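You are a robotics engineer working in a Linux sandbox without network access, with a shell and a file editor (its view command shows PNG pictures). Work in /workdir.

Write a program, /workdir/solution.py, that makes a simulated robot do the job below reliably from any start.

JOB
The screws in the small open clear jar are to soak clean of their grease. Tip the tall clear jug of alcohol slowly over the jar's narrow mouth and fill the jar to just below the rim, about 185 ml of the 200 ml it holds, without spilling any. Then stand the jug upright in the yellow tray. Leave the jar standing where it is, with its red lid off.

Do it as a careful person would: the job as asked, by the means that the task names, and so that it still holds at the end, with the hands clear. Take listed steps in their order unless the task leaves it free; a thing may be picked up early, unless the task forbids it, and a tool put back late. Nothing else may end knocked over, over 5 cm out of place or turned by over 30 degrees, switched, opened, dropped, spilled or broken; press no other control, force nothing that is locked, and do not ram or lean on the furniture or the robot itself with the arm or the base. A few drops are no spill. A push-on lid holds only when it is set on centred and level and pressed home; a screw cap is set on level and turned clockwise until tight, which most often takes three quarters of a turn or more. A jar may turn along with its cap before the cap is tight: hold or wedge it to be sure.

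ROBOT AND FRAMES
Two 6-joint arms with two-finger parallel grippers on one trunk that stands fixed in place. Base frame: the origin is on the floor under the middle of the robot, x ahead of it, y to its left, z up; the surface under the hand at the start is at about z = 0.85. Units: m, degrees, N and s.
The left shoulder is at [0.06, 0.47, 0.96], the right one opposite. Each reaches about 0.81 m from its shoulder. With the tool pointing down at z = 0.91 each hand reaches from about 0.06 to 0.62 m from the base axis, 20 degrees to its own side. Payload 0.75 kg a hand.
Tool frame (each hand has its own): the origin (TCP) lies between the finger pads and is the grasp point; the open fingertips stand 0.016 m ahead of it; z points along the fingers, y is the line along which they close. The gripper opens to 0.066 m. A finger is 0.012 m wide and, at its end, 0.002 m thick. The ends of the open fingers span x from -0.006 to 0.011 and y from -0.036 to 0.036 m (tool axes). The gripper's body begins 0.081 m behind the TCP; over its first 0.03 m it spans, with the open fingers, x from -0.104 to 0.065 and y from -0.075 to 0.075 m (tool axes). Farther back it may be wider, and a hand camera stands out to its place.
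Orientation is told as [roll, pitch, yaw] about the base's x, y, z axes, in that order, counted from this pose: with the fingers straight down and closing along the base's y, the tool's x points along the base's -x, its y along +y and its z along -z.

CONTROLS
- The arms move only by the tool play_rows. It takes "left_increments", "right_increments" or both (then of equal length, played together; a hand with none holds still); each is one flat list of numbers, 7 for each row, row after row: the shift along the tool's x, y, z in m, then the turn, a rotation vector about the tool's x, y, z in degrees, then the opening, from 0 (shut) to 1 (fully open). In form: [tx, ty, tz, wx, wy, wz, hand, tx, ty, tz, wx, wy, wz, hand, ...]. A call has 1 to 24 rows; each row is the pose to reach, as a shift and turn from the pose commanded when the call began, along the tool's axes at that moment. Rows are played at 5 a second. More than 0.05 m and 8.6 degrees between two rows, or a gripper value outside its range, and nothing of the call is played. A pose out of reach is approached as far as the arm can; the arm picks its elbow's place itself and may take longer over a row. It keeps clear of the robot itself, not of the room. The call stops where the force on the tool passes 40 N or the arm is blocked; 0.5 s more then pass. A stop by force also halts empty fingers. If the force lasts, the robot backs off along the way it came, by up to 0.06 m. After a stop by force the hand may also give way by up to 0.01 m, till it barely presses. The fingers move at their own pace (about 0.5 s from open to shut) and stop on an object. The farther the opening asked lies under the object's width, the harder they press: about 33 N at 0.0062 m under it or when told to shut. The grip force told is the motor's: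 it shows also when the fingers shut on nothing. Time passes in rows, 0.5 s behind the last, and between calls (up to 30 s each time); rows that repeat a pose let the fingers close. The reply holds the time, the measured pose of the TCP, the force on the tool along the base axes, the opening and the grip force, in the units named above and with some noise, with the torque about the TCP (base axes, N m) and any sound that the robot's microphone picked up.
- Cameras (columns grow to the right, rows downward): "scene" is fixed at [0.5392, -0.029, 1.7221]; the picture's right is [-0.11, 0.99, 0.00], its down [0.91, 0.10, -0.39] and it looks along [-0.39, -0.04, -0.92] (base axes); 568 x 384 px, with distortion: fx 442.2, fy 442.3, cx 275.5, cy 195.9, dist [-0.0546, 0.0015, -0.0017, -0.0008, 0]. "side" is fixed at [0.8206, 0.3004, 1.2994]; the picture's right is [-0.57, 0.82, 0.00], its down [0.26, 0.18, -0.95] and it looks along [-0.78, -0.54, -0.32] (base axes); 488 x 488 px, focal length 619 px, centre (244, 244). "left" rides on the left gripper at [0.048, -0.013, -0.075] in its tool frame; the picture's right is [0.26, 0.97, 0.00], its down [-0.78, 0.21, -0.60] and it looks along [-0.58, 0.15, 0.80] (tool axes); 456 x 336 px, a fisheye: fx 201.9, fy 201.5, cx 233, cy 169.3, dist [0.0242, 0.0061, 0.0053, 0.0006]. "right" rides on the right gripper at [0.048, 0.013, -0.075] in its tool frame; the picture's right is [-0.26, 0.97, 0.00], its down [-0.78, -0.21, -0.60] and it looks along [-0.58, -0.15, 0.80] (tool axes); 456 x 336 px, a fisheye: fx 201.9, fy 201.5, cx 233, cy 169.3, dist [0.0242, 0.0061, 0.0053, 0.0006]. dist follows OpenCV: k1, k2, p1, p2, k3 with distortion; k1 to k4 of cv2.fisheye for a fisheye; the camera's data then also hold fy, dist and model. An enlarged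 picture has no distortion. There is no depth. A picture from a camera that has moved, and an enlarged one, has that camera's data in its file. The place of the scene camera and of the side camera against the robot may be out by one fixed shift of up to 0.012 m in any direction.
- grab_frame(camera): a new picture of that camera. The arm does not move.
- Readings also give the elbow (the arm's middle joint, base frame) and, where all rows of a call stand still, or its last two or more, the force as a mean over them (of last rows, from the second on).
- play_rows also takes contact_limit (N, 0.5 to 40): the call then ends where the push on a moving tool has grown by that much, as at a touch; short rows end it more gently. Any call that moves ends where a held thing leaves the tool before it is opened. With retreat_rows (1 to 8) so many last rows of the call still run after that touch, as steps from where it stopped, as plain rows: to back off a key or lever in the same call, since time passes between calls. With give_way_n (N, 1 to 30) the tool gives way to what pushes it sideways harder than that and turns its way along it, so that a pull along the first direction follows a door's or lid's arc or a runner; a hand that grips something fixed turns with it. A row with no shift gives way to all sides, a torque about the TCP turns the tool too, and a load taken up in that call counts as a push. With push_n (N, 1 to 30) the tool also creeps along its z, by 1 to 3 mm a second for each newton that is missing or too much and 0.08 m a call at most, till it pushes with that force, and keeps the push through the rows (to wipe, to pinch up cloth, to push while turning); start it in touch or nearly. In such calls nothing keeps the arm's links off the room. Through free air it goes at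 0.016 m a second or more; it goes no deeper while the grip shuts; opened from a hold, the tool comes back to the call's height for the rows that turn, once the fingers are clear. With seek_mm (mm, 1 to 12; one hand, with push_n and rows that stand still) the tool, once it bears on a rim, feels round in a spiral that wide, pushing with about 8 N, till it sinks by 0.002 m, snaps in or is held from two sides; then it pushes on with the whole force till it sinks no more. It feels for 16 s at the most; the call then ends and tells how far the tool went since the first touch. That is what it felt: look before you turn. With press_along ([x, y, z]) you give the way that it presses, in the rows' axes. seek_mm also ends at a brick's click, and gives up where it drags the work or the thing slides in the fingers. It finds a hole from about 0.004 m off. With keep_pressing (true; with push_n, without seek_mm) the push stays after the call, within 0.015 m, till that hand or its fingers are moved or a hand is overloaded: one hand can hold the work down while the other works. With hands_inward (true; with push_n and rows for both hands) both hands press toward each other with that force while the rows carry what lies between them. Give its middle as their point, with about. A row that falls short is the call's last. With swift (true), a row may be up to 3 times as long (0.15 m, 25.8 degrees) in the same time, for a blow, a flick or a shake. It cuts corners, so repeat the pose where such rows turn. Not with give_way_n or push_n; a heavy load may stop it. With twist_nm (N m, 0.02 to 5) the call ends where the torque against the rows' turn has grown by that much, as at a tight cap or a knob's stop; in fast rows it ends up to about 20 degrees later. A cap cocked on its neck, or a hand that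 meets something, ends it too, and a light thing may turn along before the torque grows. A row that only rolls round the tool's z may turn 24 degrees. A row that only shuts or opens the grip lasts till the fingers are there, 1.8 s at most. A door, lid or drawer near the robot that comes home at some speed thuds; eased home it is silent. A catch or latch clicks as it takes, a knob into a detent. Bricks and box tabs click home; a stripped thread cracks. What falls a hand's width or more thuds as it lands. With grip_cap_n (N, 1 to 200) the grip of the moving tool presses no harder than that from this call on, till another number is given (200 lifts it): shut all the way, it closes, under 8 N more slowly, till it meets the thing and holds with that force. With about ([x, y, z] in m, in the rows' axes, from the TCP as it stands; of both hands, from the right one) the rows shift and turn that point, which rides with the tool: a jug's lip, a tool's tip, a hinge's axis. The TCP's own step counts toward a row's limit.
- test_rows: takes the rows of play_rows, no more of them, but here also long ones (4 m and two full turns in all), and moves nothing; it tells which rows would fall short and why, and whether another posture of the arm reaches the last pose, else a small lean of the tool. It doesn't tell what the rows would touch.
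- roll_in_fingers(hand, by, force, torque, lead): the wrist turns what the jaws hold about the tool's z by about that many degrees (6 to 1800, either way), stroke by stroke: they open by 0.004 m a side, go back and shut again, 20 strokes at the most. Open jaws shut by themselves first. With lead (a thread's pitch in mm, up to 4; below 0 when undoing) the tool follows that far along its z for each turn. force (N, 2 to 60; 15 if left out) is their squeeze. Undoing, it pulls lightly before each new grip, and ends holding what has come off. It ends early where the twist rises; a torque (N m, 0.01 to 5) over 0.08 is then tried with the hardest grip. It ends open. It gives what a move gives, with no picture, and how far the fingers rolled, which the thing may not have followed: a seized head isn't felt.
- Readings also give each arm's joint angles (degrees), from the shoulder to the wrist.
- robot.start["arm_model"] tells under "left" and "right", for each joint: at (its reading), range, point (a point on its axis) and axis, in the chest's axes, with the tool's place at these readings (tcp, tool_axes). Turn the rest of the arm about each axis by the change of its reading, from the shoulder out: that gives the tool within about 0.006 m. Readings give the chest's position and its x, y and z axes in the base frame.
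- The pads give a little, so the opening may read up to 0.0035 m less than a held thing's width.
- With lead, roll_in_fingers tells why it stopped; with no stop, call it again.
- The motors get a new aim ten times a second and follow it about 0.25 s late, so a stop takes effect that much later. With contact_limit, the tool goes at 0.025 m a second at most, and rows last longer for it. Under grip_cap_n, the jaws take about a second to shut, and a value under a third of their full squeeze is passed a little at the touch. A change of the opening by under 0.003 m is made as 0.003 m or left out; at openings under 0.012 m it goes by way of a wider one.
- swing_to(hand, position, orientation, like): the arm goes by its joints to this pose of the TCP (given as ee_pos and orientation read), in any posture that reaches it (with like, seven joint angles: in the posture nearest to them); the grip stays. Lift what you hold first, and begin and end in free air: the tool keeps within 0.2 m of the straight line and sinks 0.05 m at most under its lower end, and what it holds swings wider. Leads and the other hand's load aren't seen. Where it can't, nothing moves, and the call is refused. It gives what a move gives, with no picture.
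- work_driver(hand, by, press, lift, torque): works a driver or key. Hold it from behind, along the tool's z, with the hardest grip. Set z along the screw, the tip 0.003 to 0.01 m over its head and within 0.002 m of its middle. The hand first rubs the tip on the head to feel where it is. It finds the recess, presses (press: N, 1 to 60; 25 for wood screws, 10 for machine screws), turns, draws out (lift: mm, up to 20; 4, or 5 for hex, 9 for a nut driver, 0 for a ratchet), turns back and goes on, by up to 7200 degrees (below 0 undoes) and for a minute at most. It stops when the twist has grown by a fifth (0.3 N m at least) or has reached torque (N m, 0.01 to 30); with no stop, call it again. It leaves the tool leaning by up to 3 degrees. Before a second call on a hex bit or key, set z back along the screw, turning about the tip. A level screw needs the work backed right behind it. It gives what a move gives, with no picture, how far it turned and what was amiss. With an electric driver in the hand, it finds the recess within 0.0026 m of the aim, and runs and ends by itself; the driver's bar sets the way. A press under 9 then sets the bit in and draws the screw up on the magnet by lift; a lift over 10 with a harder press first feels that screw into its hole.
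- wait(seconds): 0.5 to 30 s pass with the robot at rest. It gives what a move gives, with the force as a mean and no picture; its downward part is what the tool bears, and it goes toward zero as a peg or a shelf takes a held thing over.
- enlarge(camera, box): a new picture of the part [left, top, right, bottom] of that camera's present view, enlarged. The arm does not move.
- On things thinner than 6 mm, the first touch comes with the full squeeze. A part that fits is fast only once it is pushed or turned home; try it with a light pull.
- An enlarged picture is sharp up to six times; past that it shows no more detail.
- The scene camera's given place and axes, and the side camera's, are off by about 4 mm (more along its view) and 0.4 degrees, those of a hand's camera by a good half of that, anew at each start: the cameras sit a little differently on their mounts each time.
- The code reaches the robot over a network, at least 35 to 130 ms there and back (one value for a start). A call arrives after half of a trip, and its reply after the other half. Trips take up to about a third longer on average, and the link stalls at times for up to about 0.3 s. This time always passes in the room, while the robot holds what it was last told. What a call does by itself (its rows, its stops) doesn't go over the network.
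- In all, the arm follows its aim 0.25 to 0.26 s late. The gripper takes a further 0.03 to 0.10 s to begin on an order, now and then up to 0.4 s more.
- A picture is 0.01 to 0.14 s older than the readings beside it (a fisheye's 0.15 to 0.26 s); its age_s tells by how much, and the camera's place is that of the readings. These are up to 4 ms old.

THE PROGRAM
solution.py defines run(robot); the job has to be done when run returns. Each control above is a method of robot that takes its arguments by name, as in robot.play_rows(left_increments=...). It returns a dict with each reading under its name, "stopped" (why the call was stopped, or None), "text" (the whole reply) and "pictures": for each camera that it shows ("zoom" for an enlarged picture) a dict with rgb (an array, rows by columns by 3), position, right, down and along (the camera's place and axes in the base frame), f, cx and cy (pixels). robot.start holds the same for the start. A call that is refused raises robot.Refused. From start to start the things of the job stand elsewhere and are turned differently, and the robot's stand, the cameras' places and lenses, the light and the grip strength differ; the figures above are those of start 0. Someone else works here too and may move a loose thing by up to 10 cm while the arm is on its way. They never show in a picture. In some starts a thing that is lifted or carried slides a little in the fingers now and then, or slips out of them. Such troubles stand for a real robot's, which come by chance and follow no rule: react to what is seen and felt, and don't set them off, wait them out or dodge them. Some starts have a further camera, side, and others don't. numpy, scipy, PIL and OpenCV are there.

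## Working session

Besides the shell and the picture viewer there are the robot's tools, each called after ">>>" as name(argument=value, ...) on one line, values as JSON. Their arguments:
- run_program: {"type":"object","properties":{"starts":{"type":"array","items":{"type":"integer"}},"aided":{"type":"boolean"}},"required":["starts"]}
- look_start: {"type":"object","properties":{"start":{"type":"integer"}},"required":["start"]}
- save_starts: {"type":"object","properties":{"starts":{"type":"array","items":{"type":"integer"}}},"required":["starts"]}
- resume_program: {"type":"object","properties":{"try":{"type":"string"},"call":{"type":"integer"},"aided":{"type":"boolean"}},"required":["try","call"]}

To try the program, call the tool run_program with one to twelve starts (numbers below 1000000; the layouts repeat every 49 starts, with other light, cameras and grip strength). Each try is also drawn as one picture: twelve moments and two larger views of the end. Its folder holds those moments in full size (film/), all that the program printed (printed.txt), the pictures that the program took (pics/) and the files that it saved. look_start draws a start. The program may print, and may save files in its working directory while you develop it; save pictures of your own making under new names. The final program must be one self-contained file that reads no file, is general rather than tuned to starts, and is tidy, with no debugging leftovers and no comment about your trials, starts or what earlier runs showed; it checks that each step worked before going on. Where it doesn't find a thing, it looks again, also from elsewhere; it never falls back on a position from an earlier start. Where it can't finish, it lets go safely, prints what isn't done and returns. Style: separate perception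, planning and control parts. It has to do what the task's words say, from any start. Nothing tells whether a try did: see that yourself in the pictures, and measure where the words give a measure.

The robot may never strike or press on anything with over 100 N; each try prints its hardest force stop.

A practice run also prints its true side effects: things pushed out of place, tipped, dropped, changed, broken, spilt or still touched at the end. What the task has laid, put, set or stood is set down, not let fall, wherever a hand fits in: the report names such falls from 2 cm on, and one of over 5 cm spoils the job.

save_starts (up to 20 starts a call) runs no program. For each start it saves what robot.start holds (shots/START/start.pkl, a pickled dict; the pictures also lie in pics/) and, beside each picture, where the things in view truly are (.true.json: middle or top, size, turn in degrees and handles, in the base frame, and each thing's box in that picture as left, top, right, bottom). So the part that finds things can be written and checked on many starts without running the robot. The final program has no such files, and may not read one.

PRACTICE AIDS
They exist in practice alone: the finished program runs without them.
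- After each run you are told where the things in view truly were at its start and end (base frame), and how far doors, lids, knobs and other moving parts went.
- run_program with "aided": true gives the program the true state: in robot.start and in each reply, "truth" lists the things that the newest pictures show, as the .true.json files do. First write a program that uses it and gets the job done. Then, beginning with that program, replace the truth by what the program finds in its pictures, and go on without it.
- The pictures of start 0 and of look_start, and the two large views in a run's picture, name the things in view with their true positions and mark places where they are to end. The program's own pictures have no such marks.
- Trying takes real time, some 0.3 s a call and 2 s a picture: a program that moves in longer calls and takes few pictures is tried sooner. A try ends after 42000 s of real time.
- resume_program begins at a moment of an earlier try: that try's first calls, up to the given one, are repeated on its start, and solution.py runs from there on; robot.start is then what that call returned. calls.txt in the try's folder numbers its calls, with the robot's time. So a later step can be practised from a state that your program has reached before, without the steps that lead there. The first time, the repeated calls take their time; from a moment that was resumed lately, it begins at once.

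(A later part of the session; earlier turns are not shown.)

```bash
cd /workdir; cat src/c_bench.py src/d_liquid.py src/e_kinematics.py
```

```text
# ================================================================ perception: the bench as a whole

CELL = 0.0025
BENCH_X, BENCH_Y = np.arange(0.12, 0.72, CELL), np.arange(-0.62, 0.62, CELL)
BENCH_SHAPE = (len(BENCH_X), len(BENCH_Y))
BENCH_CELLS = mesh(BENCH_X, BENCH_Y, [0.0])


def from_above(view, image, z):
    """An image laid out on the level plane at height z over the bench."""
    return sample(image, view.project(BENCH_CELLS + z * UP).reshape(BENCH_SHAPE + (2,)))


def disc(radius, hole=-1.0):
    s = np.arange(-round(radius / CELL), round(radius / CELL) + 1) * CELL
    r = np.hypot(*np.meshgrid(s, s))
    return ((r <= radius) & (r >= hole)).astype(np.float32)


def mean_under(image, kernel):
    return cv2.filter2D(image, -1, kernel / np.abs(kernel).sum(), borderType=cv2.BORDER_CONSTANT)


def best_cells(scores, z, count):
    return BENCH_CELLS[distinct_best(scores, BENCH_CELLS, count, 0.05)] + z * UP


def tints_against_wood(view):
    """The picture's tints, less those of the bench top, which is what most of the bench shows."""
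    tints = view.tints()
    top = (from_above(view, view.lit(), TABLE_Z) > 0.99) & (BENCH_X[:, None] > 0.27)
    return tints - np.median(from_above(view, tints, TABLE_Z)[top], 0) if top.any() else tints


def jar_candidates(view):
    """Places where the picture shows something like a thin red ring at the jar's height."""
    z = TABLE_Z + RING_HEIGHT
    thin = cv2.morphologyEx(from_above(view, view.redness(), z), cv2.MORPH_TOPHAT, np.uint8(disc(0.006)))
    return best_cells(mean_under(np.tanh(thin / 0.06), disc(RING_R + 0.002, RING_R - 0.002)), z, 3)


def jug_candidates(view):
    """Places of the jug's rim where the picture shows a light grey patch as wide as its liquid."""
    yellow, blue = np.moveaxis(tints_against_wood(view), -1, 0)
    brightness = view.rgb.mean(-1)
    light = np.clip(4 * brightness / np.percentile(brightness, 75) - 1.8, 0, 1)
    grey = np.exp(-((blue - 0.8) / 0.45) ** 2 - (yellow / 0.12) ** 2) * light
    return best_cells(mean_under(from_above(view, np.float32(grey), TABLE_Z + 0.045), disc(0.034)),
                      TABLE_Z + JUG_HEIGHT, 5)


def tray_curves(eye, tray):
    """The tray's four sides: at the rim, or at the foot where a side faces the eye. Normals point outwards."""
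    points, tangents = [], []
    for out in heading(np.arange(0.0, 360, 90)):
        along = np.cross(out, UP)
        reach, length = np.abs(out[:2]) @ TRAY_HALF, np.abs(along[:2]) @ TRAY_HALF - 0.015
        facing = apply(inverse(tray), eye) @ out > reach + 0.02
        middle = (reach - 0.003) * out - TRAY_HEIGHT * UP if facing else reach * out
        points.append(middle + np.linspace(-length, length, 20)[:, None] * along)
        tangents.append(np.tile(along, (20, 1)))
    return apply(tray, np.concatenate(points)), np.concatenate(tangents) @ tray[:3, :3].T


def yellowness(view):
    """1 where the picture is as yellow as the tray, -1 where it is not, 0 where the robot is in the way."""
    yellow, blue = np.moveaxis(tints_against_wood(view), -1, 0)
    return np.float32(np.tanh(np.minimum((yellow - 0.07) / 0.04, (0.6 - blue) / 0.2))) * view.lit()


def find_tray(view):
    """The tray's pose (origin in the middle of its rim), and the share of its outline that is seen."""
    yellow, z = yellowness(view), TABLE_Z + TRAY_HEIGHT
    layout = np.ascontiguousarray(from_above(view, yellow, z - 0.005)[::2, ::2])
    cells = BENCH_CELLS.reshape(BENCH_SHAPE + (3,))[::2, ::2] + z * UP
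    s = np.arange(-28, 29) * 2 * CELL
    lit, fits = view.lit(), []

    def evidence(uv, normals):
        inner, outer = uv - 1.5 * normals, uv + 1.5 * normals
        step = np.maximum(sample(yellow, inner), 0) - np.maximum(sample(yellow, outer), 0)
        return np.clip(step, 0, 1) * (0.3 + 0.7 * sample(lit, outer)) * view.inside(uv, 3)

    for yaw in np.arange(0.0, 180, 6):
        beyond = (np.abs(mesh(s, s, [0.0]) @ turn(UP, yaw))[:, :2] - TRAY_HALF).max(1).reshape(len(s), len(s))
        scores = mean_under(layout, np.float32(2.0 * (beyond < 0) - 1.0 * (beyond < 0.015)))
        centre = cells.reshape(-1, 3)[scores.argmax()]
        widths = np.maximum(np.array([0.006, 0.003, 0.002]) * view.pixels_per_metre(centre), 1.0)
        fits.append(fit_outline(view, pose(turn(UP, yaw), centre), lambda T: tray_curves(view.position, T), evidence,
                                widths, (0.004, 0.01, 0.05)))
    tray, seen = max(fits, key=lambda fit: fit[1].mean())
    return tray, float((seen > 0.25).mean())


def silhouette(view, place, points):
    """1 where the picture shows a standing thing that is given by points round it."""
    mask = np.zeros((view.height, view.width), np.float32)
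    return cv2.fillConvexPoly(mask, cv2.convexHull(np.int32(view.project(place + 1.1 * points))), 1.0)


def newly_yellow(before, now, jug):
    """The area of the bench that has turned yellow between two pictures of a fixed camera, and was in view before."""
    old, new = (np.uint8(from_above(before, np.float32(image), TABLE_Z + 0.02) > 0.5) for image in
                (silhouette(before, jug, JUG_POINTS) + (yellowness(before) > -0.5), yellowness(now)))
    return float((new > cv2.dilate(old, np.uint8(disc(0.008)))).sum() * CELL ** 2)


class Clutter:
    """How far each place on the bench lies from anything but bare bench top, the jug and the jar aside."""

    def __init__(self, view, jug, jar):
        yellow, blue = np.moveaxis(tints_against_wood(view), -1, 0)
        wood = np.float32((np.abs(yellow) < 0.075) & (np.abs(blue) < 0.5)) * view.lit()
        bare = np.max([wood, silhouette(view, jug, JUG_POINTS), silhouette(view, jar, JAR_POINTS)], 0)
        bare = cv2.medianBlur(np.uint8(from_above(view, bare, TABLE_Z + 0.01) > 0.5), 7)
        self.distance = cv2.distanceTransform(np.pad(bare, 1), cv2.DIST_L2, 5)[1:-1, 1:-1] * CELL

    def room(self, points):
        cells = (points[..., :2] - [BENCH_X[0], BENCH_Y[0]]) / CELL + 0.5
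        return sample(self.distance, cells[..., ::-1])


# ================================================================ perception: the liquid

JUG_DEPTH = 0.116
JUG_ML_PER_M3 = 1.06e6


def jug_bore(depth):
    """The jug's inner radius at a depth below its rim."""
    return JUG_RIM_R - JUG_WALL - JUG_TAPER * depth


def jug_volume(depth):
    """Millilitres in the upright jug when the surface lies at this depth below the rim."""
    a, b = jug_bore(depth), jug_bore(JUG_DEPTH)
    return JUG_ML_PER_M3 * np.pi * (JUG_DEPTH - depth) * (a * a + a * b + b * b) / 3


def jug_holds(tilt):
    """Millilitres that the jug holds below its lip at a tilt."""
    depth = (np.arange(100) + 0.5) / 100 * JUG_DEPTH
    r = jug_bore(depth)
    a = np.clip((jug_bore(0) - depth / np.tan(np.radians(np.asarray(tilt))[..., None])) / r, -1, 1)
    return JUG_ML_PER_M3 * JUG_DEPTH * (r * r * (np.arccos(a) - a * np.sqrt(1 - a * a))).mean(-1)


TILTS = np.arange(87.0, 20.0, -1.0)
HELD_AT_TILTS = jug_holds(TILTS)


def tilt_holding(volume):
    """The tilt at which this much liquid just reaches the lip."""
    return float(np.interp(volume, HELD_AT_TILTS, TILTS))


def jug_surface(view, jug):
    """The depth of the liquid's surface below the standing jug's rim, and how clearly its edge shows."""
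    depths = np.arange(0.025, 0.108, 0.0005)
    image = np.log(view.channels(0.8)[0] + 20)
    s = spokes(axis_of(jug), 90)
    points = origin(jug) - depths[:, None, None] * axis_of(jug) + jug_bore(depths)[:, None, None] * s
    uv, normals = trace(view, points, np.cross(s, axis_of(jug)))
    darker_inside = sample(image, uv + 1.2 * normals) - sample(image, uv - 1.2 * normals)
    scores = (np.tanh(darker_inside / 0.06) * sample(view.lit(), uv)).mean(1)
    return float(depths[scores.argmax()]), float(scores.max())


JAR_ML = 200.0
LEVEL_STEP = 0.0005
LEVELS = np.arange(0.004 - RING_HEIGHT, RING_TO_MOUTH + 1e-6, LEVEL_STEP)


def jar_bore(level):
    """The jar's inner radius at a height above its ring."""
    return np.interp(level, [-0.018, -0.002], [JAR_BODY_R - 0.002, JAR_NECK_R - 0.002])


JAR_VOLUMES = JAR_ML * np.cumsum(jar_bore(LEVELS) ** 2) / np.sum(jar_bore(LEVELS) ** 2)


def unrest(views):
    """From 0 to 1, how much each pixel changes over pictures taken one after another from the same place."""
    frames = np.array([np.log(cv2.GaussianBlur(view.rgb, (0, 0), 1.2) + 20) for view in views])
    frames -= np.median(frames - frames[0], axis=(1, 2), keepdims=True)
    spread = norm(frames.std(0))
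    slope = norm(norm(np.stack(np.gradient(frames.mean(0), axis=(0, 1)), -1)))
    change = (spread / (3 * np.median(spread) + 0.3 * slope)) ** 2
    return np.float32(change / (1 + change))


def jar_content(views, ring, expected, doubt):
    """Millilitres in the jar, and how clearly that shows, from quick pictures taken just after pouring.

    The liquid is as clear as the jar, but its surface still ripples while all else stands still.
    """
    view, up = views[0], axis_of(ring)
    moving, clear = unrest(views), np.float32(view.redness() < 0.25)
    away = unit(np.cross(up, np.cross(origin(ring) - view.position, up)))
    heights = LEVELS[0] + np.arange(-16, len(LEVELS) + 16) * LEVEL_STEP
    window, scores = np.linspace(1, 0.2, 16), 0
    for side in (1, -1):
        wall = side * jar_bore(heights)[:, None, None] * (turn(up, np.linspace(-70, 70, 57)) @ away)
        uv = view.project(origin(ring) + heights[:, None, None] * up + wall)
        weights = sample(clear, uv)
        sums = [(sample(moving, uv) * weights).mean(1), weights.mean(1) + 1e-3]
        below, above = (np.divide(*(np.convolve(s, kernel, "valid") for s in sums))
                        for kernel in (np.append(np.zeros(17), window), np.append(window[::-1], np.zeros(17))))
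        scores = scores + side * (below - above) / 2
    scores = cv2.GaussianBlur(scores, (0, 0), 2.5).ravel()
    best = (scores - 0.01 * ((JAR_VOLUMES - expected) / doubt) ** 2).argmax()
    return float(JAR_VOLUMES[best]), float(scores[best])

# ================================================================ planning: the arms

ROWS_PER_SECOND, ROWS_PER_CALL = 5, 24
PARK_JOINTS = np.radians([0, -20, 90, 0, 110, 0])
PLAN_EASE, LEAST_EASE = 10.0, 3.0
MACHINES_X = 0.71

# Balls (x, y, z, radius) in the tool frame that together enclose a hand, and the radius of a forearm.
HAND_BALLS = np.array([[0, 0.025, -0.005, 0.022], [0, -0.025, -0.005, 0.022], [0, 0.04, -0.05, 0.035],
                       [0, -0.04, -0.05, 0.035], [0, 0.045, -0.105, 0.04], [0, -0.045, -0.105, 0.04],
                       [0.055, 0, -0.085, 0.025], [-0.06, 0, -0.11, 0.035], [-0.11, 0, -0.125, 0.05],
                       [0, 0, -0.16, 0.05]])
FOREARM_R = 0.05
ARM_RADII = np.append(HAND_BALLS[:, 3], [FOREARM_R] * 4)


class Linkage:
    """Closed-form kinematics of one arm, for one pose or many.

    The joints, in radians, are waist, shoulder, elbow, forearm roll, wrist bend and wrist twist.
    """

    def __init__(self, start, name):
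        model = start["arm_model"][name]
        points = np.array(model["point"])
        self.name, self.side = name, 1 if name == "left" else -1
        self.shoulder = np.array(start["chest position"]) + points[1]
        self.upper, self.fore = norm(points[3] - points[1]), norm(points[5] - points[3])
        self.hand = norm(np.array(model["tcp"]) - points[5])
        self.camera = np.array([0.048, -0.013 * self.side, -0.075])

    def wrist(self, T):
        return origin(T) - self.hand * axis_of(T)

    def waist(self, T):
        return azimuth(self.wrist(T) - self.shoulder)

    @staticmethod
    def limbs(waist, shoulder, elbow):
        """The directions of the upper arm, the forearm and the elbow's axis."""
        out = heading(np.degrees(waist))
        upper, fore = (np.sin(a)[..., None] * out + np.cos(a)[..., None] * UP for a in (shoulder, shoulder + elbow))
        return upper, fore, np.cross(UP, out)

    def joints(self, T):
        d = self.wrist(T) - self.shoulder
        waist = np.arctan2(d[..., 1], d[..., 0])
        elbow = np.arccos(np.clip((dot(d, d) - self.upper ** 2 - self.fore ** 2) / (2 * self.upper * self.fore), -1, 1))
        shoulder = np.arccos(unit(d)[..., 2]) - np.arctan2(self.fore * np.sin(elbow),
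                                                           self.upper + self.fore * np.cos(elbow))
        _, fore, across = self.limbs(waist, shoulder, elbow)
        y, z = T[..., :3, 1], axis_of(T)
        hinge = unit(np.cross(fore, z))
        return np.stack([waist, shoulder, elbow, np.arctan2(dot(np.cross(across, hinge), fore), dot(across, hinge)),
                         np.arccos(np.clip(dot(fore, z), -1, 1)),
                         np.arctan2(dot(np.cross(hinge, y), z), dot(hinge, y))], -1)

    def tool(self, q):
        upper, fore, across = self.limbs(q[..., 0], q[..., 1], q[..., 2])
        roll, bend, twist = q[..., 3:4], q[..., 4:5], q[..., 5:6]
        hinge = np.cos(roll) * across + np.sin(roll) * np.cross(fore, across)
        z = np.cos(bend) * fore + np.sin(bend) * np.cross(hinge, fore)
        y = np.cos(twist) * hinge + np.sin(twist) * np.cross(z, hinge)
        return pose(np.stack([np.cross(y, z), y, z], -1),
                    self.shoulder + self.upper * upper + self.fore * fore + self.hand * z)

    def balls(self, T):
        """The centres of the balls that enclose hand and forearm; their radii are ARM_RADII."""
        q = self.joints(T)
        fore = self.limbs(q[..., 0], q[..., 1], q[..., 2])[1]
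        back = np.linspace(0, 0.8, 4)[:, None] * self.fore
        return np.concatenate([apply(T, HAND_BALLS[:, :3]), self.wrist(T)[..., None, :] - back * fore[..., None, :]], -2)

    def ease(self, T):
        """How far a pose stays inside the arm's reach and short of the machines, in degrees or units of 2 mm.

        An arm that is almost straight counts as out of reach: there its own friction reads as a large force.
        """
        waist, shoulder, elbow, roll, bend, twist = np.moveaxis(np.degrees(self.joints(T)), -1, 0)
        front = (apply(T, HAND_BALLS[:, :3])[..., 0] + HAND_BALLS[:, 3]).max(-1)
        return np.min([1.5 * (elbow - 32), 150 - elbow, 2 * (69 - shoulder), shoulder + 50, 124 - bend, bend - 8,
                       160 - abs(roll), 165 - abs(twist), 130 - abs(waist), 500 * (MACHINES_X + 0.02 - front)], 0)

    def by_joints(self, A, B, count=40):
        """The way from one pose to another with all joints moving evenly."""
        return self.tool(np.linspace(self.joints(A), self.joints(B), count))

    def drawn_back(self, T, degrees):
        """A pose raised by swinging the wrist up about the shoulder, which needs no more reach."""
        d = self.wrist(T) - self.shoulder
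        return shifted(T, turn(np.cross(d, UP), degrees) @ d - d)


def ball_gap(a, radii_a, b, radii_b):
    """The least gap between two sets of balls."""
    return (norm(a[..., :, None, :] - b[..., None, :, :]) - radii_a[:, None] - radii_b).min((-1, -2))
```

```bash
cd /workdir; cat src/f_plan.py
```

```text
# ================================================================ planning: holding and carrying the jug

YAWS = np.arange(-180.0, 180.0, 10.0)
FINGERS_CLEAR = 0.026
JUG_HULL = np.vstack([cylinder_points([(-0.5 * JUG_HEIGHT, JUG_RIM_R), (-JUG_HEIGHT, JUG_FOOT_R)]), -JUG_HEIGHT * UP])
JUG_BALLS, JUG_BALL_RADII = np.outer([-0.02, -0.06, -0.10], UP), np.full(3, 0.045)


def jar_gap(jug, jar):
    """The gap between the jug and the jar whose ring is centred at jar."""
    p = apply(inverse(jug), JAR_POINTS + jar)
    beside = norm(p[..., :2]) - JUG_RIM_R - JUG_TAPER * p[..., 2]
    beyond = np.maximum(p[..., 2], -JUG_HEIGHT - p[..., 2])
    outside = np.hypot(np.maximum(beside, 0), np.maximum(beyond, 0))
    return (outside + np.minimum(np.maximum(beside, beyond), 0)).min(-1)


class Grip:
    """How an arm holds the jug: held is the jug's pose in the tool frame, up is the vertical as that arm reads it."""

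    def __init__(self, links, held, up=UP):
        self.links, self.held, self.up = links, held, up

    @classmethod
    def pinch(cls, links, lean, surface=0.054, up=UP):
        """A pinch on the wall as deep as it stays dry, with the jug on the side that the hand's camera sees best.

        Leaning the fingers along the wall gains reach, but holds less steadily.
        """
        depth = float(np.clip(surface - 0.020, 0.018, 0.034 - 0.0003 * lean))
        x, y = links.side * np.array([0, 1.0, 0]), links.side * np.array([1.0, 0, 0])
        R = turn([0, 1, 0], -np.degrees(JUG_TAPER)) @ np.column_stack([x, y, -UP]) @ turn([0, 1, 0], -lean)
        radius = JUG_RIM_R - JUG_WALL / 2 - JUG_TAPER * depth
        pads = 0.004 + 0.4 * depth * np.tan(np.radians(lean))
        return cls(links, inverse(pose(R, [-radius, 0, -depth] - pads * x)), up)

    def skewed(self, skew):
        """The same hold, with the lip this far round the rim from the point opposite the fingers."""
        opposite = azimuth(self.links.side * self.held[1, :3])
        return Grip(self.links, self.held @ pose(turn(UP, opposite + skew), np.zeros(3)), self.up)

    def depth(self):
        """How far below the rim the fingers hold."""
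        return float(-origin(inverse(self.held))[2])

    def tool(self, jug):
        return jug @ inverse(self.held)

    def ease(self, jug):
        return self.links.ease(self.tool(jug))

    def viewing(self, jug):
        """A tool pose above the standing jug that shows it clear of the fingers, as nearly as the arm reaches."""
        tool = self.tool(jug)
        clear = shifted(tool, origin(jug) - apply(tool, [-0.005, 0.03 * self.links.side, 0.095]))
        tools = blend(clear, self.links.drawn_back(tool, 13), np.linspace(0, 1, 11))
        return tools[np.minimum(self.links.ease(tools), PLAN_EASE).argmax()]

    def balls(self, jug):
        """Centres and radii of balls that enclose the arm and the jug."""
        return (np.concatenate([self.links.balls(self.tool(jug)), apply(jug, JUG_BALLS)], -2),
                np.append(ARM_RADII, JUG_BALL_RADII))

    def stand(self, places):
        """For each place of its rim's centre, the standing jug's pose that this grip reaches best, and the ease."""
        places = np.atleast_2d(places)
        jugs = pose(turn_onto(UP, self.up) @ turn(UP, YAWS), places[:, None])
        tools = self.tool(jugs)
        ease = np.minimum(self.links.ease(tools), self.links.ease(shifted(tools, (self.depth() + FINGERS_CLEAR) * UP)))
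        best = (np.minimum(ease, 25) - np.abs(self.links.joints(tools)[..., 5])).argmax(1)
        return jugs[np.arange(len(places)), best], ease[np.arange(len(places)), best]

    def stance(self, jug):
        """The wrist's place with the jug's yaw, tilt and roll."""
        angles = Rotation.from_matrix(turn_onto(self.up, UP) @ jug[:3, :3]).as_euler("ZYX", degrees=True)
        return np.append(self.links.wrist(self.tool(jug)), angles)

    def jug_at(self, stances):
        R = Rotation.from_euler("ZYX", stances[..., 3:].reshape(-1, 3), degrees=True).as_matrix()
        R = turn_onto(UP, self.up) @ R.reshape(stances.shape[:-1] + (3, 3)) @ self.held[:3, :3].T
        return pose(R, stances[..., :3] + self.links.hand * R[..., :, 2]) @ self.held


def reaching_pinch(links, lean, surface, jug):
    """The pinch on a standing jug with the least lean, from a given one on, that is within reach; or None."""
    for more in (0, 4, 8, 12):
        grip = Grip.pinch(links, lean + more, surface)
        if links.ease(shifted(grip.tool(jug), np.outer([0, grip.depth() + FINGERS_CLEAR], UP))).min() > 2:
            return grip
    return None


def plan_carry(grip, start, goal, jar, headroom, other_arm):
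    """Tool poses that take the held jug between two poses clear of the bench, the jar and the other arm, or None.

    headroom(jugs) tells how much lower the jug could safely be. The way is a cubic curve, improved by random trials,
    that keeps the jug as low and as upright as it can: that is where a slip does least harm.
    """
    a, b = grip.stance(start), grip.stance(goal)
    twists = np.degrees([grip.links.joints(grip.tool(jug))[5] for jug in (start, goal)])
    expected = wrapped(grip.links.waist(grip.tool(goal)) - grip.links.waist(grip.tool(start))) - twists[1] + twists[0]
    b[3] = a[3] + expected + wrapped(b[3] - a[3] - expected)

    def along(inner, samples):
        s = np.linspace(0, 1, samples)[:, None]
        return grip.jug_at((1 - s) ** 3 * a + 3 * s * (1 - s) * (np.hstack([1 - s, s]) @ inner) + s ** 3 * b)

    def short_of(values, wanted, slack):
        """By how much each way falls below what is wanted, or below what its ends allow."""
        return np.maximum(min(wanted, values[0, 0] - slack, values[0, -1] - slack) - values.min(1), 0)

    random, count, best = np.random.default_rng(0), 160, np.linspace(a, b, 4)[1:3]
    for spread in (1.0, 1.0, 0.5, 0.3, 0.15):
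        sizes = np.linspace(0, spread, count)[:, None, None] * np.append([0.16] * 3, 0.7 * np.abs(b - a)[3:])
        inner = best + random.uniform(-1, 1, (count, 2, 6)) * sizes
        inner[..., 3:] = np.clip(inner[..., 3:], np.minimum(a, b)[3:], np.maximum(a, b)[3:])
        jugs = along(inner, 25)
        ease = grip.ease(jugs)
        faults = (short_of(ease, LEAST_EASE, 0.5) / 500 + short_of(headroom(jugs), 0.0, 0.001) +
                  short_of(jar_gap(jugs, jar), 0.03, 0.002) +
                  short_of(ball_gap(*grip.balls(jugs), other_arm, ARM_RADII), 0.03, 0.005))
        feet = apply(jugs, -JUG_HEIGHT * UP)
        harm = feet[:, 1:, 2] - TABLE_Z + 0.001 * angle_between(axis_of(jugs[:, 1:]), grip.up)
        steps = np.diff(feet, axis=1)
        cost = ((norm(steps) * (1 + 25 * harm)).sum(1) + 2 * norm(np.diff(steps, axis=1)).sum(1) +
                0.02 * short_of(ease, 2 * PLAN_EASE, 0.0) + 100 * faults)
        best, fault = inner[cost.argmin()], faults[cost.argmin()]
    return grip.tool(along(best, 80)) if fault < 0.003 else None


# ================================================================ planning: the pour

STAGE_TILT, LAST_TILT = 28.0, 82.0
STAGE_FOOT_Z = TABLE_Z + JAR_HEIGHT + 0.022
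WALL_CLEARANCE = 0.003
AIM_AFTER_BRIM, AIM_AHEAD = [2.0, 7.0], [0.001, -0.003]
APPROACH, LINE_UP = (10.0, 0.022), ((8.0, 0.008), (6.5, 0.0))
ONSET_RATE, ONSET_TILT, TIP_RATE = 10.0, 3.0, 4.4
CUT_OFF = eased(4)
CUT_OFF_TILT, CUT_OFF_RISE, PORTION_SINK = 11.0, 0.002, 0.003
FLOW_PER_SQUARE_DEGREE, CLING_TILT = 1.2, 1.8
SKEW_COSTS = {0: 0.0, 20: 0.1, -20: 0.1, 35: 0.35, -35: 0.35, 50: 0.8, -50: 0.8}


def pouring_pose(ring, yaw, tilt, brim, raised=0.0):
    """The jug at a tilt over the jar, its wall just clear of the jar's rim.

    brim is the tilt at which the liquid first reaches the lip. The first thin flow clings to the wall and runs
    back along it, a full flow leaps forward, so the lip starts beyond the mouth's middle and then draws back.
    """
    up, tilt = axis_of(ring), np.asarray(tilt, float)
    ahead = np.interp(tilt - brim, AIM_AFTER_BRIM, AIM_AHEAD)
    slope = np.radians(90 - tilt) - JUG_TAPER
    height = RING_TO_MOUTH + (JAR_NECK_R + ahead) * np.tan(slope) + WALL_CLEARANCE / np.cos(slope) + raised
    lip = origin(ring) + ahead[..., None] * (heading(yaw) @ turn_onto(UP, up).T) + height[..., None] * up
    return jug_pose(lip, yaw, tilt, up)


def portion_tilts(start, brim, peak):
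    """The jug's tilt in each row of one portion: up to the peak, or as far as one call gets, and back.

    A mere trickle breaks up into spray, so the flow is started and cut off promptly and kept steady in between.
    """
    flowing = np.clip(brim + ONSET_TILT, start, peak)
    times = np.cumsum([0, (flowing - start) / ONSET_RATE, (peak - flowing) / TIP_RATE])
    duration = min(times[-1], (ROWS_PER_CALL - len(CUT_OFF)) / ROWS_PER_SECOND)
    rows = max(2, round(duration * ROWS_PER_SECOND))
    tilts = np.interp(np.linspace(0, duration, rows + 1)[1:], times, [start, flowing, peak])
    return np.append(tilts, tilts[-1] - CUT_OFF_TILT * CUT_OFF)


def poured(volume, tilts):
    """Millilitres that leave the jug along rows of tilts: its lip is a weir, with the head given by the tilt."""
    left, steps = volume, 4
    for tilt in np.interp(np.arange(0.5 / steps, len(tilts) - 1, 1 / steps), np.arange(len(tilts)), tilts):
        head = max(tilt - tilt_holding(left), CLING_TILT)
        left -= FLOW_PER_SQUARE_DEGREE * (head ** 2 - CLING_TILT ** 2) / (steps * ROWS_PER_SECOND)
    return volume - left


def plan_portion(ring, yaw, volume, start, wanted):
    """The jug's pose in each row of a portion of so many millilitres.

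    The poses sink a little on the way, because the arm rises as the jug gets lighter.
    """
    brim = tilt_holding(volume)
    low, high = max(start, brim), LAST_TILT + 4
    for _ in range(12):
        peak = (low + high) / 2
        tilts = portion_tilts(start, brim, peak)
        low, high = (peak, high) if poured(volume, [start, *tilts]) < wanted else (low, peak)
    back = np.append(np.zeros(len(tilts) - len(CUT_OFF)), CUT_OFF)
    sunk = np.interp(np.maximum.accumulate(tilts), [start, peak], [0, PORTION_SINK])
    return pouring_pose(ring, yaw, tilts, brim + (tilts - brim) * back, CUT_OFF_RISE * back - sunk)


def approach_pose(ring, yaw, brim):
    """The jug over the jar, not yet pouring, with room for what is not yet known precisely."""
    short, raised = APPROACH
    return pouring_pose(ring, yaw, brim - short, brim, raised)


def stage_pose(grip, jar, yaw):
    """Where the slightly tipped jug waits: above the jar's height and as near to the jar as the arm reaches."""
    lip = jar - 0.03 * heading(yaw)
    lip[2] = STAGE_FOOT_Z + JUG_HEIGHT * np.cos(np.radians(STAGE_TILT))
    inwards = heading(azimuth(grip.links.shoulder - jar))
    jugs = jug_pose(lip + np.arange(0, 0.2, 0.01)[:, None] * inwards, yaw, STAGE_TILT, grip.up)
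    return jugs[np.minimum(grip.ease(jugs), PLAN_EASE + 4).argmax()]


def watching_poses(links, jar, yaw):
    """Tool poses, each with a cost, from which the other hand sees the jar's neck and the jug from the side.

    The hand is upside down, so that its camera lies low, and looks through the gap between its open fingers.
    """
    bearing, distance, pitch = mesh([-130, -115, -100, -85, -70, -55, 55, 70, 85, 100, 115, 130],
                                    [0.23, 0.27, 0.31, 0.35, 0.39], [10, 18, 26]).T
    back = np.cos(np.radians(16)) * heading(yaw + bearing) + np.sin(np.radians(16)) * UP
    eyes = jar + 0.015 * UP + distance[:, None] * back
    sight = unit(jar + 0.015 * UP - 0.03 * heading(yaw) - eyes) @ turn(UP, -8 * links.side).T
    y = unit(np.cross(UP, sight))
    z = (turn(y, pitch) @ sight[:, :, None])[..., 0]
    R = np.stack([np.cross(y, z), y, z], -1)
    cost = 0.4 * ((np.abs(bearing) - 90) / 30) ** 2 + 4 * (distance - 0.23) + 0.015 * (pitch - 10)
    return pose(R, eyes - R @ links.camera), cost


def plan_watch(links, grip, jugs, jar, yaw):
    """The best pose for the watching hand while the jug goes through these poses, with its cost; or None."""
    poses, cost = watching_poses(links, jar, yaw)
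    balls, radii = grip.balls(jugs)
    eyes = apply(poses, links.camera)
    sight = np.linspace(jar + 0.01 * UP, eyes, 12, axis=1)
    hand = len(HAND_BALLS)
    usable = ((links.ease(poses) >= PLAN_EASE) &
              (ball_gap(links.balls(poses)[:, None], ARM_RADII, balls, radii).min(1) > 0.035) &
              (ball_gap(sight[:, None], np.zeros(12), balls[:, :hand], radii[:hand]).min(1) > 0.005))
    for i in sorted(np.flatnonzero(usable), key=lambda i: cost[i]):
        way = links.balls(links.by_joints(links.tool(PARK_JOINTS), poses[i], 14))
        if ball_gap(way, ARM_RADII, balls[0], radii).min() > 0.03 and (way[..., 2] - ARM_RADII).min() > TABLE_Z + 0.09:
            return poses[i], cost[i]
    return None


class PourPlan:
    def __init__(self, cost, yaw, skew, stage, watch):
        self.cost, self.yaw, self.skew, self.stage, self.watch = cost, yaw, skew, stage, watch


def plan_pour(grip, watcher, jar, brim, room, least_ease, failed_yaws=()):
    """The best direction in which to pour with this grip, or None. room(points) tells how free the bench is."""
    ring, tilts = standing(jar, grip.up), np.linspace(brim - LINE_UP[-1][0], LAST_TILT, 8)
    jugs = np.array([[approach_pose(ring, yaw, brim), *pouring_pose(ring, yaw, tilts, brim)] for yaw in YAWS])
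    costs = []
    for skew, skew_cost in SKEW_COSTS.items():
        tools = grip.skewed(skew).tool(jugs)
        ease = grip.links.ease(tools).min(1)
        joint_steps = np.degrees(np.abs(np.diff(grip.links.joints(tools[:, 1:]), axis=1))).max((1, 2))
        costs.append(np.where(ease >= least_ease, skew_cost + 0.06 * np.maximum(20 - ease, 0), np.inf) +
                     0.25 * np.maximum(joint_steps / (tilts[1] - tilts[0]) - 1.3, 0) ** 2)
    crowded = np.maximum(1 - room(apply(jugs[:, 1], [JUG_FOOT_R, 0, -JUG_HEIGHT])) / 0.035, 0)
    failures = sum(np.abs(wrapped(YAWS - failed)) < 15 for failed in failed_yaws)
    skews, costs = np.array(list(SKEW_COSTS))[np.argmin(costs, 0)], np.min(costs, 0) + 1.2 * crowded + 2 * failures
    best = None
    for i in np.argsort(costs):
        if costs[i] < (best.cost if best else np.inf):
            skewed = grip.skewed(skews[i])
            stage = stage_pose(skewed, jar, YAWS[i])
            watch = plan_watch(watcher, skewed, np.array([stage, *jugs[i, ::2]]), jar, YAWS[i])
            if watch and (best is None or costs[i] + watch[1] < best.cost):
                best = PourPlan(costs[i] + watch[1], YAWS[i], skews[i], stage, watch[0])
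    return best


# ================================================================ planning: which hand does what

TAKING_COSTS = {0: 0.0, 10: 0.1, 20: 0.3, 30: 1.0, 38: 4.0}
POURING_COSTS = {0: 0.0, 10: 0.2, 20: 1.4}
STEADY_LEAN, RELAY_COST = 22, 1.3
LOW_LIFT, HIGH_LIFT = 0.022, 0.052


class Bench:
    """Where things stand: the centres of the jug's rim and the jar's ring, the tray's pose and the clutter."""

    def __init__(self, jug, jar, tray, clutter, overview):
        self.jug, self.jar, self.tray, self.clutter, self.overview = jug, jar, tray, clutter, overview

    def in_tray(self, place, margin):
        """Whether the jug, standing at a place, keeps this far from the tray's sides."""
        return bool((np.abs(apply(inverse(self.tray), place)[:2]) < TRAY_HALF - JUG_FOOT_R - margin).all())

    def headroom(self, jugs):
        """How much lower the carried jug could be: it may pass low over bare bench top, higher over the rest."""
        points = apply(jugs, JUG_HULL)
        beside_tray = (np.abs((points - origin(self.tray)) @ self.tray[:3, :2]) - TRAY_HALF).max(-1)
        lift = np.interp(np.minimum(self.clutter.room(points), beside_tray), [0.012, 0.03], [HIGH_LIFT, LOW_LIFT])
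        return (points[..., 2] - TABLE_Z - lift).min(-1)

    def free_spots(self):
        """Places (of the jug's rim) on bare bench top where the jug may be stood for a while, each with a cost."""
        spots = mesh(np.arange(0.32, 0.58, 0.015), np.arange(-0.45, 0.46, 0.015), [TABLE_Z + JUG_HEIGHT])
        room = np.minimum(self.clutter.room(spots), norm((spots - self.jar)[:, :2]) - JAR_BODY_R - 0.015)
        free = room > JUG_FOOT_R + 0.016
        return spots[free], 30 * np.maximum(0.072 - room[free], 0)


def tray_spots(tray):
    """Places (of the jug's rim) for the jug standing in the tray, each with a cost."""
    shifts = mesh(np.linspace(-0.04, 0.04, 9), [-0.01, 0, 0.01], [JUG_HEIGHT + TRAY_FLOOR - TRAY_HEIGHT])
    return apply(tray, shifts), 4 * np.abs(shifts[:, 0]) + 30 * np.abs(shifts[:, 1])


def strain(ease):
    """What it costs to take or stand the jug with so little ease."""
    return np.where(ease >= LEAST_EASE, 0.02 * np.maximum(20 - ease, 0) + 0.4 * np.maximum(PLAN_EASE - ease, 0), np.inf)


def best_stand(grip, spots, costs):
    """The jug's pose at the cheapest spot that the grip reaches, or None."""
    if not len(spots):
        return None
    jugs, ease = grip.stand(spots)
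    costs = costs + strain(ease)
    return jugs[costs.argmin()] if np.isfinite(costs.min()) else None


class Leg:
    """One trip of the jug in one hand: whether it pours on the way, and whether it ends in the tray.

    If it does not, spot_costs tells how good each of the bench's free spots is for the legs that follow.
    """

    def __init__(self, cost, name, lean, pours, to_tray, spot_costs):
        self.cost, self.name, self.lean = cost, name, lean
        self.pours, self.to_tray, self.spot_costs = pours, to_tray, spot_costs


def plan_leg(linkages, bench, brim, filled, failures):
    """The first leg of the cheapest way to finish the job, handing the jug over on the bench if need be; or None.

    failures counts, for a hand with its lean, how often taking or pouring went wrong before.
    """
    spots, spot_costs = bench.free_spots()
    places = np.vstack([bench.jug, spots])
    spot_costs = np.append(np.inf, spot_costs + RELAY_COST)
    in_tray, tray_costs = tray_spots(bench.tray)
    choices, taking, leaving, placing, pouring = [], [], [], [], []
    for links, other in (linkages, linkages[::-1]):
        for lean in TAKING_COSTS:
            grip, lifted, plan = Grip.pinch(links, lean), Grip.pinch(links, min(lean, STEADY_LEAN)), None
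            choices.append((links.name, lean))
            taking.append(strain(grip.stand(places)[1]) + TAKING_COSTS[lean] + 0.7 * failures["take", links.name, lean])
            leaving.append(strain(lifted.stand(places)[1]))
            placing.append((tray_costs + strain(lifted.stand(in_tray)[1])).min())
            if lean in POURING_COSTS and not filled:
                plan = plan_pour(grip, other, bench.jar, brim, bench.clutter.room, LEAST_EASE + 4)
            pouring.append(plan.cost + POURING_COSTS[lean] + 2 * failures["pour", links.name, lean] if plan else np.inf)

    def with_relays(direct):
        """The least cost of going on from each hold, at once or by way of spots, and that from each spot."""
        onward = direct
        for _ in range(3):
            from_spot = spot_costs + (taking + onward[:, None]).min(0)
            onward = np.minimum(direct, (leaving + from_spot).min(1))
        return onward, from_spot[1:]

    ending, to_finish = with_relays(np.array(placing))
    onward, to_pour = (ending, to_finish) if filled else with_relays(pouring + ending)
    costs = np.array(taking)[:, 0] + onward
    i = costs.argmin()
    if not np.isfinite(costs[i]):
        return None
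    pours = pouring[i] + ending[i] <= onward[i]
    last = filled or pours
    return Leg(costs[i], *choices[i], pours, last and placing[i] <= ending[i], to_finish if last else to_pour)
```

```bash
cd /workdir; cat src/g_arm.py src/h_survey.py src/i_carry.py
```

```text
# ================================================================ control: one arm

TOOL_DOWN = np.diag([-1.0, 1.0, -1.0])

# How far each joint trails its command under load (sag) and friction (play); both grow with the wrist's reach.
JOINT_SAG, SAG_PER_METRE = np.radians([[0, 1.3, -0.75, 0, 0, 0], [0, -4.8, 1.7, 0, 0, 0]])
JOINT_PLAY, PLAY_PER_METRE = np.radians([[0.2, 0.37, 0.42, 0.35, 0.33, 0.33], [0, 1.75, 0, 0, 0, 0]])


class Setback(Exception):
    """A step did not work out; the job is taken up again from a fresh look at the bench."""


class Stop(Setback):
    """A move ended early because of the force on the tool."""


class Slip(Setback):
    """The jug slid in the fingers or left them."""


def stretches(path, speed, rate):
    """Cuts a dense path into eased runs of rows, one for each call; speed and rate of turn are peak values."""
    distance, angle = separation(path[:-1], path[1:])
    times = np.append(0, np.cumsum(np.maximum(distance / speed, angle / rate) + 1e-9))
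    rows = np.pi / 2 * ROWS_PER_SECOND * times[-1]
    calls = int(rows // ROWS_PER_CALL) + 1
    for call in range(calls):
        wanted = (call + eased(max(2, int(rows / calls) + 1))) / calls * times[-1]
        places = np.minimum(np.interp(wanted, times, np.arange(len(path))), len(path) - 1 - 1e-6)
        yield [blend(path[int(i)], path[int(i) + 1], [i % 1])[0] for i in places]


def take_picture(robot, camera):
    return View(robot.grab_frame(camera=camera)["pictures"][camera])


def enlarge(robot, camera, view, point, reach):
    """An enlarged picture of what lies round a point, for a camera that has not moved since it took view."""
    return View(robot.enlarge(camera=camera, box=view.box_around(point, reach))["pictures"]["zoom"])


class Arm:
    """Moves one arm along tool poses, leading each joint by what its friction and load hold back."""

    def __init__(self, robot, name):
        self.robot, self.name = robot, name
        self.links = Linkage(robot.start, name)
        self.opening, self.stopped = 1.0, False
        self.take_reading(robot.start)
        self.mount = inverse(View(robot.start["pictures"][name]).pose()) @ self.pose
        self.command, self.sag = self.pose, JOINT_SAG

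    def take_reading(self, reply):
        R = Rotation.from_euler("xyz", reply[self.name + "_orientation"], degrees=True).as_matrix()
        self.pose = pose(R @ TOOL_DOWN, reply[self.name + "_ee_pos"])
        self.gap = reply[self.name + "_finger_gap"]

    def look(self):
        view = take_picture(self.robot, self.name)
        self.pose = view.pose() @ self.mount
        return view

    def play(self, commands):
        """Sends one command a row."""
        steps = inverse(self.command) @ np.array(commands)
        rows = np.column_stack([origin(steps), Rotation.from_matrix(steps[:, :3, :3]).as_rotvec(degrees=True),
                                np.full(len(steps), self.opening)])
        try:
            reply = self.robot.play_rows(**{self.name + "_increments": rows.ravel().tolist()})
        except self.robot.Refused as refusal:
            raise Setback(f"a move of the {self.name} arm was refused ({refusal})") from None
        self.take_reading(reply)
        self.stopped = bool(reply["stopped"])
        if self.stopped:
            self.command = self.pose
            raise Stop(f"the {self.name} arm was stopped ({reply['stopped']})")
        self.command = commands[-1]

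    def drag(self, T):
        """Each joint's sag and play at a tool pose."""
        reach = norm((self.links.wrist(T) - self.links.shoulder)[:2])
        return self.sag + reach * SAG_PER_METRE, JOINT_PLAY + reach * PLAY_PER_METRE

    def lead(self, poses):
        """The commands under which the tool should pass through these poses, and each joint's sense at the end.

        That sense is zero for a joint that is at rest then, or has only just turned round.
        """
        held = self.links.joints(self.pose)
        offset = self.links.joints(self.command) - held
        commands, travel = [], np.zeros(6)
        for T in poses:
            step, (sag, play) = self.links.joints(T) - held, self.drag(T)
            step[np.abs(step) < np.radians(0.06)] = 0
            held, travel = held + step, np.where(step * travel < 0, 0, travel) + step
            aim = np.where(travel != 0, sag + np.sign(travel) * play, offset)
            offset = offset + np.clip(aim - offset, -np.radians(1.5), np.radians(1.5))
            commands.append(self.links.tool(held + offset))
        return commands, np.sign(travel) * (np.abs(travel) > np.radians(0.25)) * np.isclose(offset, aim)

    def follow(self, poses, in_free_air=True):
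        """Plays one pose a row; in free air, it learns each joint's sag from how far it trails its command."""
        before = self.links.joints(self.pose)
        commands, sense = self.lead(poses)
        self.play(commands)
        if in_free_air:
            now, (sag, play) = self.links.joints(self.pose), self.drag(self.pose)
            lag = self.links.joints(self.command) - now - sag
            slid = (np.abs(now - before) > np.radians(0.15)) & (sense != 0)
            self.sag = self.sag + 0.5 * (lag - np.where(slid, sense * play, np.clip(lag, -play, play)))

    def glide(self, path, speed, rate):
        for poses in stretches(path, speed, rate):
            self.follow(poses)

    def move(self, T, speed=0.08, rate=20.0):
        self.glide(np.array([self.pose, T]), speed, rate)

    def swing(self, T):
        self.glide(self.links.by_joints(self.pose, T), 0.17, 32.0)

    def recover(self):
        """After a stop far out, raises the shoulder and then bends the elbow: singly, they read as less force."""
        if self.stopped and np.degrees(self.links.joints(self.pose)[2]) < 45:
            for shoulder, elbow in ((-11, -2), (1, 10)):
                change = np.outer(np.linspace(0, 1, 20), np.radians([0, shoulder, elbow, 0, 0, 0]))
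                wrists = self.links.wrist(self.links.tool(self.links.joints(self.pose) + change))
                self.glide(pose(self.pose[:3, :3], origin(self.pose) + wrists - wrists[0]), 0.05, 20.0)

    def park(self):
        self.recover()
        parked = self.links.tool(PARK_JOINTS)
        if separation(self.pose, parked)[0] > 0.04:
            self.swing(parked)

    def set_opening(self, *openings):
        for self.opening in openings:
            self.play([self.command] * 3)
# ================================================================ control: looking over the bench

JAR_FOUND, JUG_FOUND, TRAY_FOUND = 0.6, 0.5, 0.6
LOOKOUTS = np.radians([[-30, -10, 70, 0, 115, -30], [-60, 10, 50, 0, 115, -60]])


def find_jar(view, closer):
    """The centre of the jar's ring, or None. closer(point, reach) gives an enlarged picture."""
    fits = [fit_ring(view, standing(place), 0.008, *view.doubt()) for place in jar_candidates(view)]
    for ring, share in sorted(fits, key=lambda fit: -fit[1])[:2]:
        if share > 0.3:
            ring, share = fit_ring(closer(origin(ring), 0.06), ring, 0.006, *view.doubt())
            if share > JAR_FOUND:
                return view.at_height(origin(ring), TABLE_Z + RING_HEIGHT)
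    return None


def find_jug(view, closer, hints):
    """The centre of the standing jug's rim, or None. hints are places where it was last stood."""
    fits = [fit_jug(view, standing(place), 0.025, *view.doubt()) for place in [*hints, *jug_candidates(view)]]
    for jug, quality in sorted(fits, key=lambda fit: -fit[1])[:3]:
        if quality > 0.3:
            jug = standing(view.at_height(origin(jug), TABLE_Z + JUG_HEIGHT))
            jug, quality = fit_jug(closer(origin(jug) - 0.05 * UP, 0.09), jug, 0.012, *view.doubt())
            if quality > JUG_FOUND:
                return view.at_height(origin(jug), TABLE_Z + JUG_HEIGHT)
    return None


def viewpoints(robot, arms):
    """Names cameras one after another: the fixed ones, then those on the hands, each brought over the bench."""
    yield "scene"
    if "side" in robot.start["pictures"]:
        yield "side"
    for arm in arms:
        mirror = np.array([arm.links.side, 1, 1, 1, 1, arm.links.side])
        for joints in LOOKOUTS:
            arm.swing(arm.links.tool(joints * mirror))
            yield arm.name
        arm.park()


def survey(robot, arms, hints):
    """Finds the jug, the jar and the tray with the arms out of the way."""
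    for arm in arms:
        arm.park()
    jug = jar = tray = overview = None
    for camera in viewpoints(robot, arms):
        view = take_picture(robot, camera)
        overview = overview or view

        def closer(point, reach):
            return enlarge(robot, camera, view, point, reach)

        jar = find_jar(view, closer) if jar is None else jar
        jug = find_jug(view, closer, hints) if jug is None else jug
        if tray is None:
            tray, share = find_tray(view)
            tray = tray if share > TRAY_FOUND else None
        missing = [name for name, found in (("jug", jug), ("jar", jar), ("tray", tray)) if found is None]
        if not missing:
            for arm in arms:
                arm.park()
            return Bench(jug, jar, tray, Clutter(overview, jug, jar), overview)
    raise Setback("no camera shows the " + " or the ".join(missing))
# ================================================================ control: the jug in a hand

OPEN, HALF_SHUT, SHUT = 0.7, 0.3, 0.0
STANDING_FIT, CLOSE_FIT, HELD_FIT = 0.5, 0.43, 0.42
LEAST_GAP, LEAST_DEPTH = 0.001, 0.013


class Carrier:
    """One arm picking up, carrying and setting down the jug.

    An arm's readings are a little off, so it works in its own frame: offset takes the bench's places there.
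    """

    def __init__(self, arm, other, bench):
        self.arm, self.other, self.bench = arm, other, bench
        self.grip, self.quality, self.pinched, self.round_wall = None, 1.0, False, False
        self.offset, self.up_at_zero_waist = np.zeros(3), UP

    def holding(self):
        return self.pinched and self.arm.gap > LEAST_GAP

    def lost(self):
        return self.pinched and not self.holding()

    def jug(self):
        return self.arm.pose @ self.grip.held

    def up_at(self, tool):
        """The vertical as the arm reads it near a tool pose: its errors turn with the waist."""
        return turn(UP, self.arm.links.waist(tool)) @ self.up_at_zero_waist

    def headroom(self, jugs):
        return self.bench.headroom(shifted(jugs, -self.offset))

    def hovering(self, jug):
        """The jug's pose straight above another, as low as it may be carried there."""
        return shifted(jug, -self.headroom(jug) * UP)

    def sight_standing(self, expected, reach, lean):
        """A picture of the standing jug and its pose. A rim that seems too low is the liquid's edge, mistaken."""
        view = self.arm.look()
        jug, quality = fit_jug(view, expected, reach, reach, lean)
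        if quality < (CLOSE_FIT if self.round_wall else STANDING_FIT) or jug[2, 3] < expected[2, 3] - 0.016:
            raise Setback("the jug is not where it stood")
        return view, jug

    def reach_for(self, lean):
        """Brings the open fingers above the jug's wall; returns its pose and two sightings of the level in it."""
        arm, links = self.arm, self.arm.links
        self.grip = Grip.pinch(links, lean)
        jug = self.grip.stand(self.bench.jug)[0][0]
        arm.opening = OPEN
        arm.swing(self.grip.viewing(jug))
        view, jug = self.sight_standing(jug, 0.035, 0.1)
        surfaces = [jug_surface(view, jug)]
        self.grip = reaching_pinch(links, lean, surfaces[0][0], jug)
        if self.grip is None:
            raise Setback("the jug is out of reach")
        arm.move(shifted(self.grip.tool(jug), (self.grip.depth() + FINGERS_CLEAR) * axis_of(jug)))
        view, jug = self.sight_standing(jug, 0.012, 0.05)
        surfaces.append(jug_surface(view, jug))
        self.grip.up, self.offset = axis_of(jug), origin(jug) - self.bench.jug
        self.up_at_zero_waist = turn(UP, -links.waist(arm.pose)) @ axis_of(jug)
        return jug, surfaces

    def pinch(self, jug):
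        """Lowers the fingers round the standing jug's wall and closes them."""
        self.round_wall = True
        for _ in range(3):
            self.arm.move(self.grip.tool(jug), 0.05)
            _, jug = self.sight_standing(jug, 0.006, 0.02)
            if separation(self.arm.pose, self.grip.tool(jug))[0] < 0.003:
                break
        self.grip = Grip(self.arm.links, inverse(self.arm.pose) @ jug, self.grip.up)
        self.arm.set_opening(HALF_SHUT, SHUT)
        self.pinched = True
        self.check_hold()

    def rise(self):
        """Lifts the jug till it is high enough to be carried."""
        for _ in range(3):
            if self.headroom(self.jug()) > -0.003:
                break
            self.arm.move(self.grip.tool(self.hovering(self.jug())), 0.04)
            self.track()

    def pick_up(self, jug):
        self.pinch(jug)
        self.rise()
        self.check_hold()

    def track(self):
        """Takes note of how the jug sits in the fingers, and returns the picture that shows it."""
        if not self.holding():
            raise Slip("the jug is no longer in the fingers")
        view = self.arm.look()
        jug, quality = refine_jug(view, [self.jug()])
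        if quality < max(self.quality - 0.05, STANDING_FIT):
            jug, quality = search_held_jug(view, self.jug(), self.arm.pose)
        if quality > HELD_FIT:
            self.grip.held, self.quality = inverse(self.arm.pose) @ jug, quality
        return view

    def check_hold(self):
        view = self.track()
        if self.grip.depth() < LEAST_DEPTH:
            raise Slip("the jug has slid too far in the fingers")
        return view

    def carry(self, goal, checked=True):
        """Takes the jug to a pose, looking at it after each stretch; after a slide, the way is planned anew."""
        for _ in range(5):
            held = self.grip.held
            path = plan_carry(self.grip, self.jug(), goal, self.bench.jar + self.offset, self.headroom,
                              self.other.links.balls(self.other.pose))
            if path is None:
                raise Setback("there is no free way for the jug")
            for poses in stretches(path, 0.11, 22.0):
                self.arm.follow(poses)
                self.check_hold() if checked else self.track()
                if separation(held, self.grip.held)[0] > 0.008:
                    break
            if separation(self.arm.pose, path[-1])[0] < 0.02:
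                return
            self.rise()
        raise Setback("the jug does not get to its place")

    def standing_at(self, spots, costs):
        """The jug's pose, in this arm's frame, at the best of the bench's spots that it reaches."""
        jug = best_stand(self.grip, spots + self.offset, costs)
        if jug is None:
            raise Setback("there is no place for the jug within reach")
        self.grip.up = self.up_at(self.grip.tool(jug))
        return pose(turn_onto(axis_of(jug), self.grip.up) @ jug[:3, :3], origin(jug))

    def to_spot(self, costs=None, checked=True):
        """Carries the jug over a free spot of the bench, by default a near one."""
        spots, crowding = self.bench.free_spots()
        if costs is None:
            costs = crowding + 8 * norm(spots + self.offset - origin(self.jug()))
        jug = self.standing_at(spots, costs)
        self.carry(self.hovering(jug), checked)
        return jug

    def tray_moved(self):
        """Looks whether the tray has been moved, and takes its new place if that shows well enough."""
        view = take_picture(self.arm.robot, "scene")
        if newly_yellow(self.bench.overview, view, self.bench.jug) < 0.0008:
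            return False
        self.bench.overview = view
        self.bench.tray, share = find_tray(view)
        if share < 0.8:
            raise Setback("the tray is not where it stood")
        return True

    def to_tray(self):
        """Carries the jug over the tray."""
        self.tray_moved()
        for _ in range(3):
            jug = self.standing_at(*tray_spots(self.bench.tray))
            self.carry(self.hovering(jug), checked=False)
            if not self.tray_moved():
                return jug
        raise Setback("the tray does not stay in its place")

    def lower(self, up):
        """Lowers the jug in small steps till the arm trails because the jug stands."""
        arm, start, step = self.arm, self.arm.pose, 0.005
        for depth in np.arange(step, 0.12, step):
            before, aim = arm.pose, shifted(start, -depth * up)
            try:
                arm.follow(blend(shifted(aim, step * up), aim, np.arange(1, 4) / 3), in_free_air=False)
            except Stop:
                if depth < 0.012:
                    raise
                arm.move(before, 0.03)
                return
            trail, progress = (origin(arm.pose) - origin(aim)) @ up, (origin(before) - origin(arm.pose)) @ up
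            if trail > 1.2 * step and progress < step / 2:
                return
        raise Setback("the jug does not come to stand")

    def set_down(self, jug):
        """Stands the jug from above a standing pose, lets go and returns its place on the bench."""
        self.arm.move(self.grip.tool(shifted(jug, 0.016 * axis_of(jug))), 0.05)
        self.track()
        self.lower(axis_of(jug))
        place = origin(self.jug()) - self.offset
        self.let_go()
        return place

    def let_go(self):
        """Opens the fingers, unless the jug has left them, and draws them up out of the jug."""
        arm = self.arm
        if self.holding():
            arm.set_opening(0.15, OPEN)
        self.pinched = False
        arm.move(shifted(arm.pose, (self.grip.depth() + FINGERS_CLEAR) * self.grip.up), 0.05)
        self.round_wall = False
        arm.move(arm.links.drawn_back(arm.pose, 8), 0.12)
```

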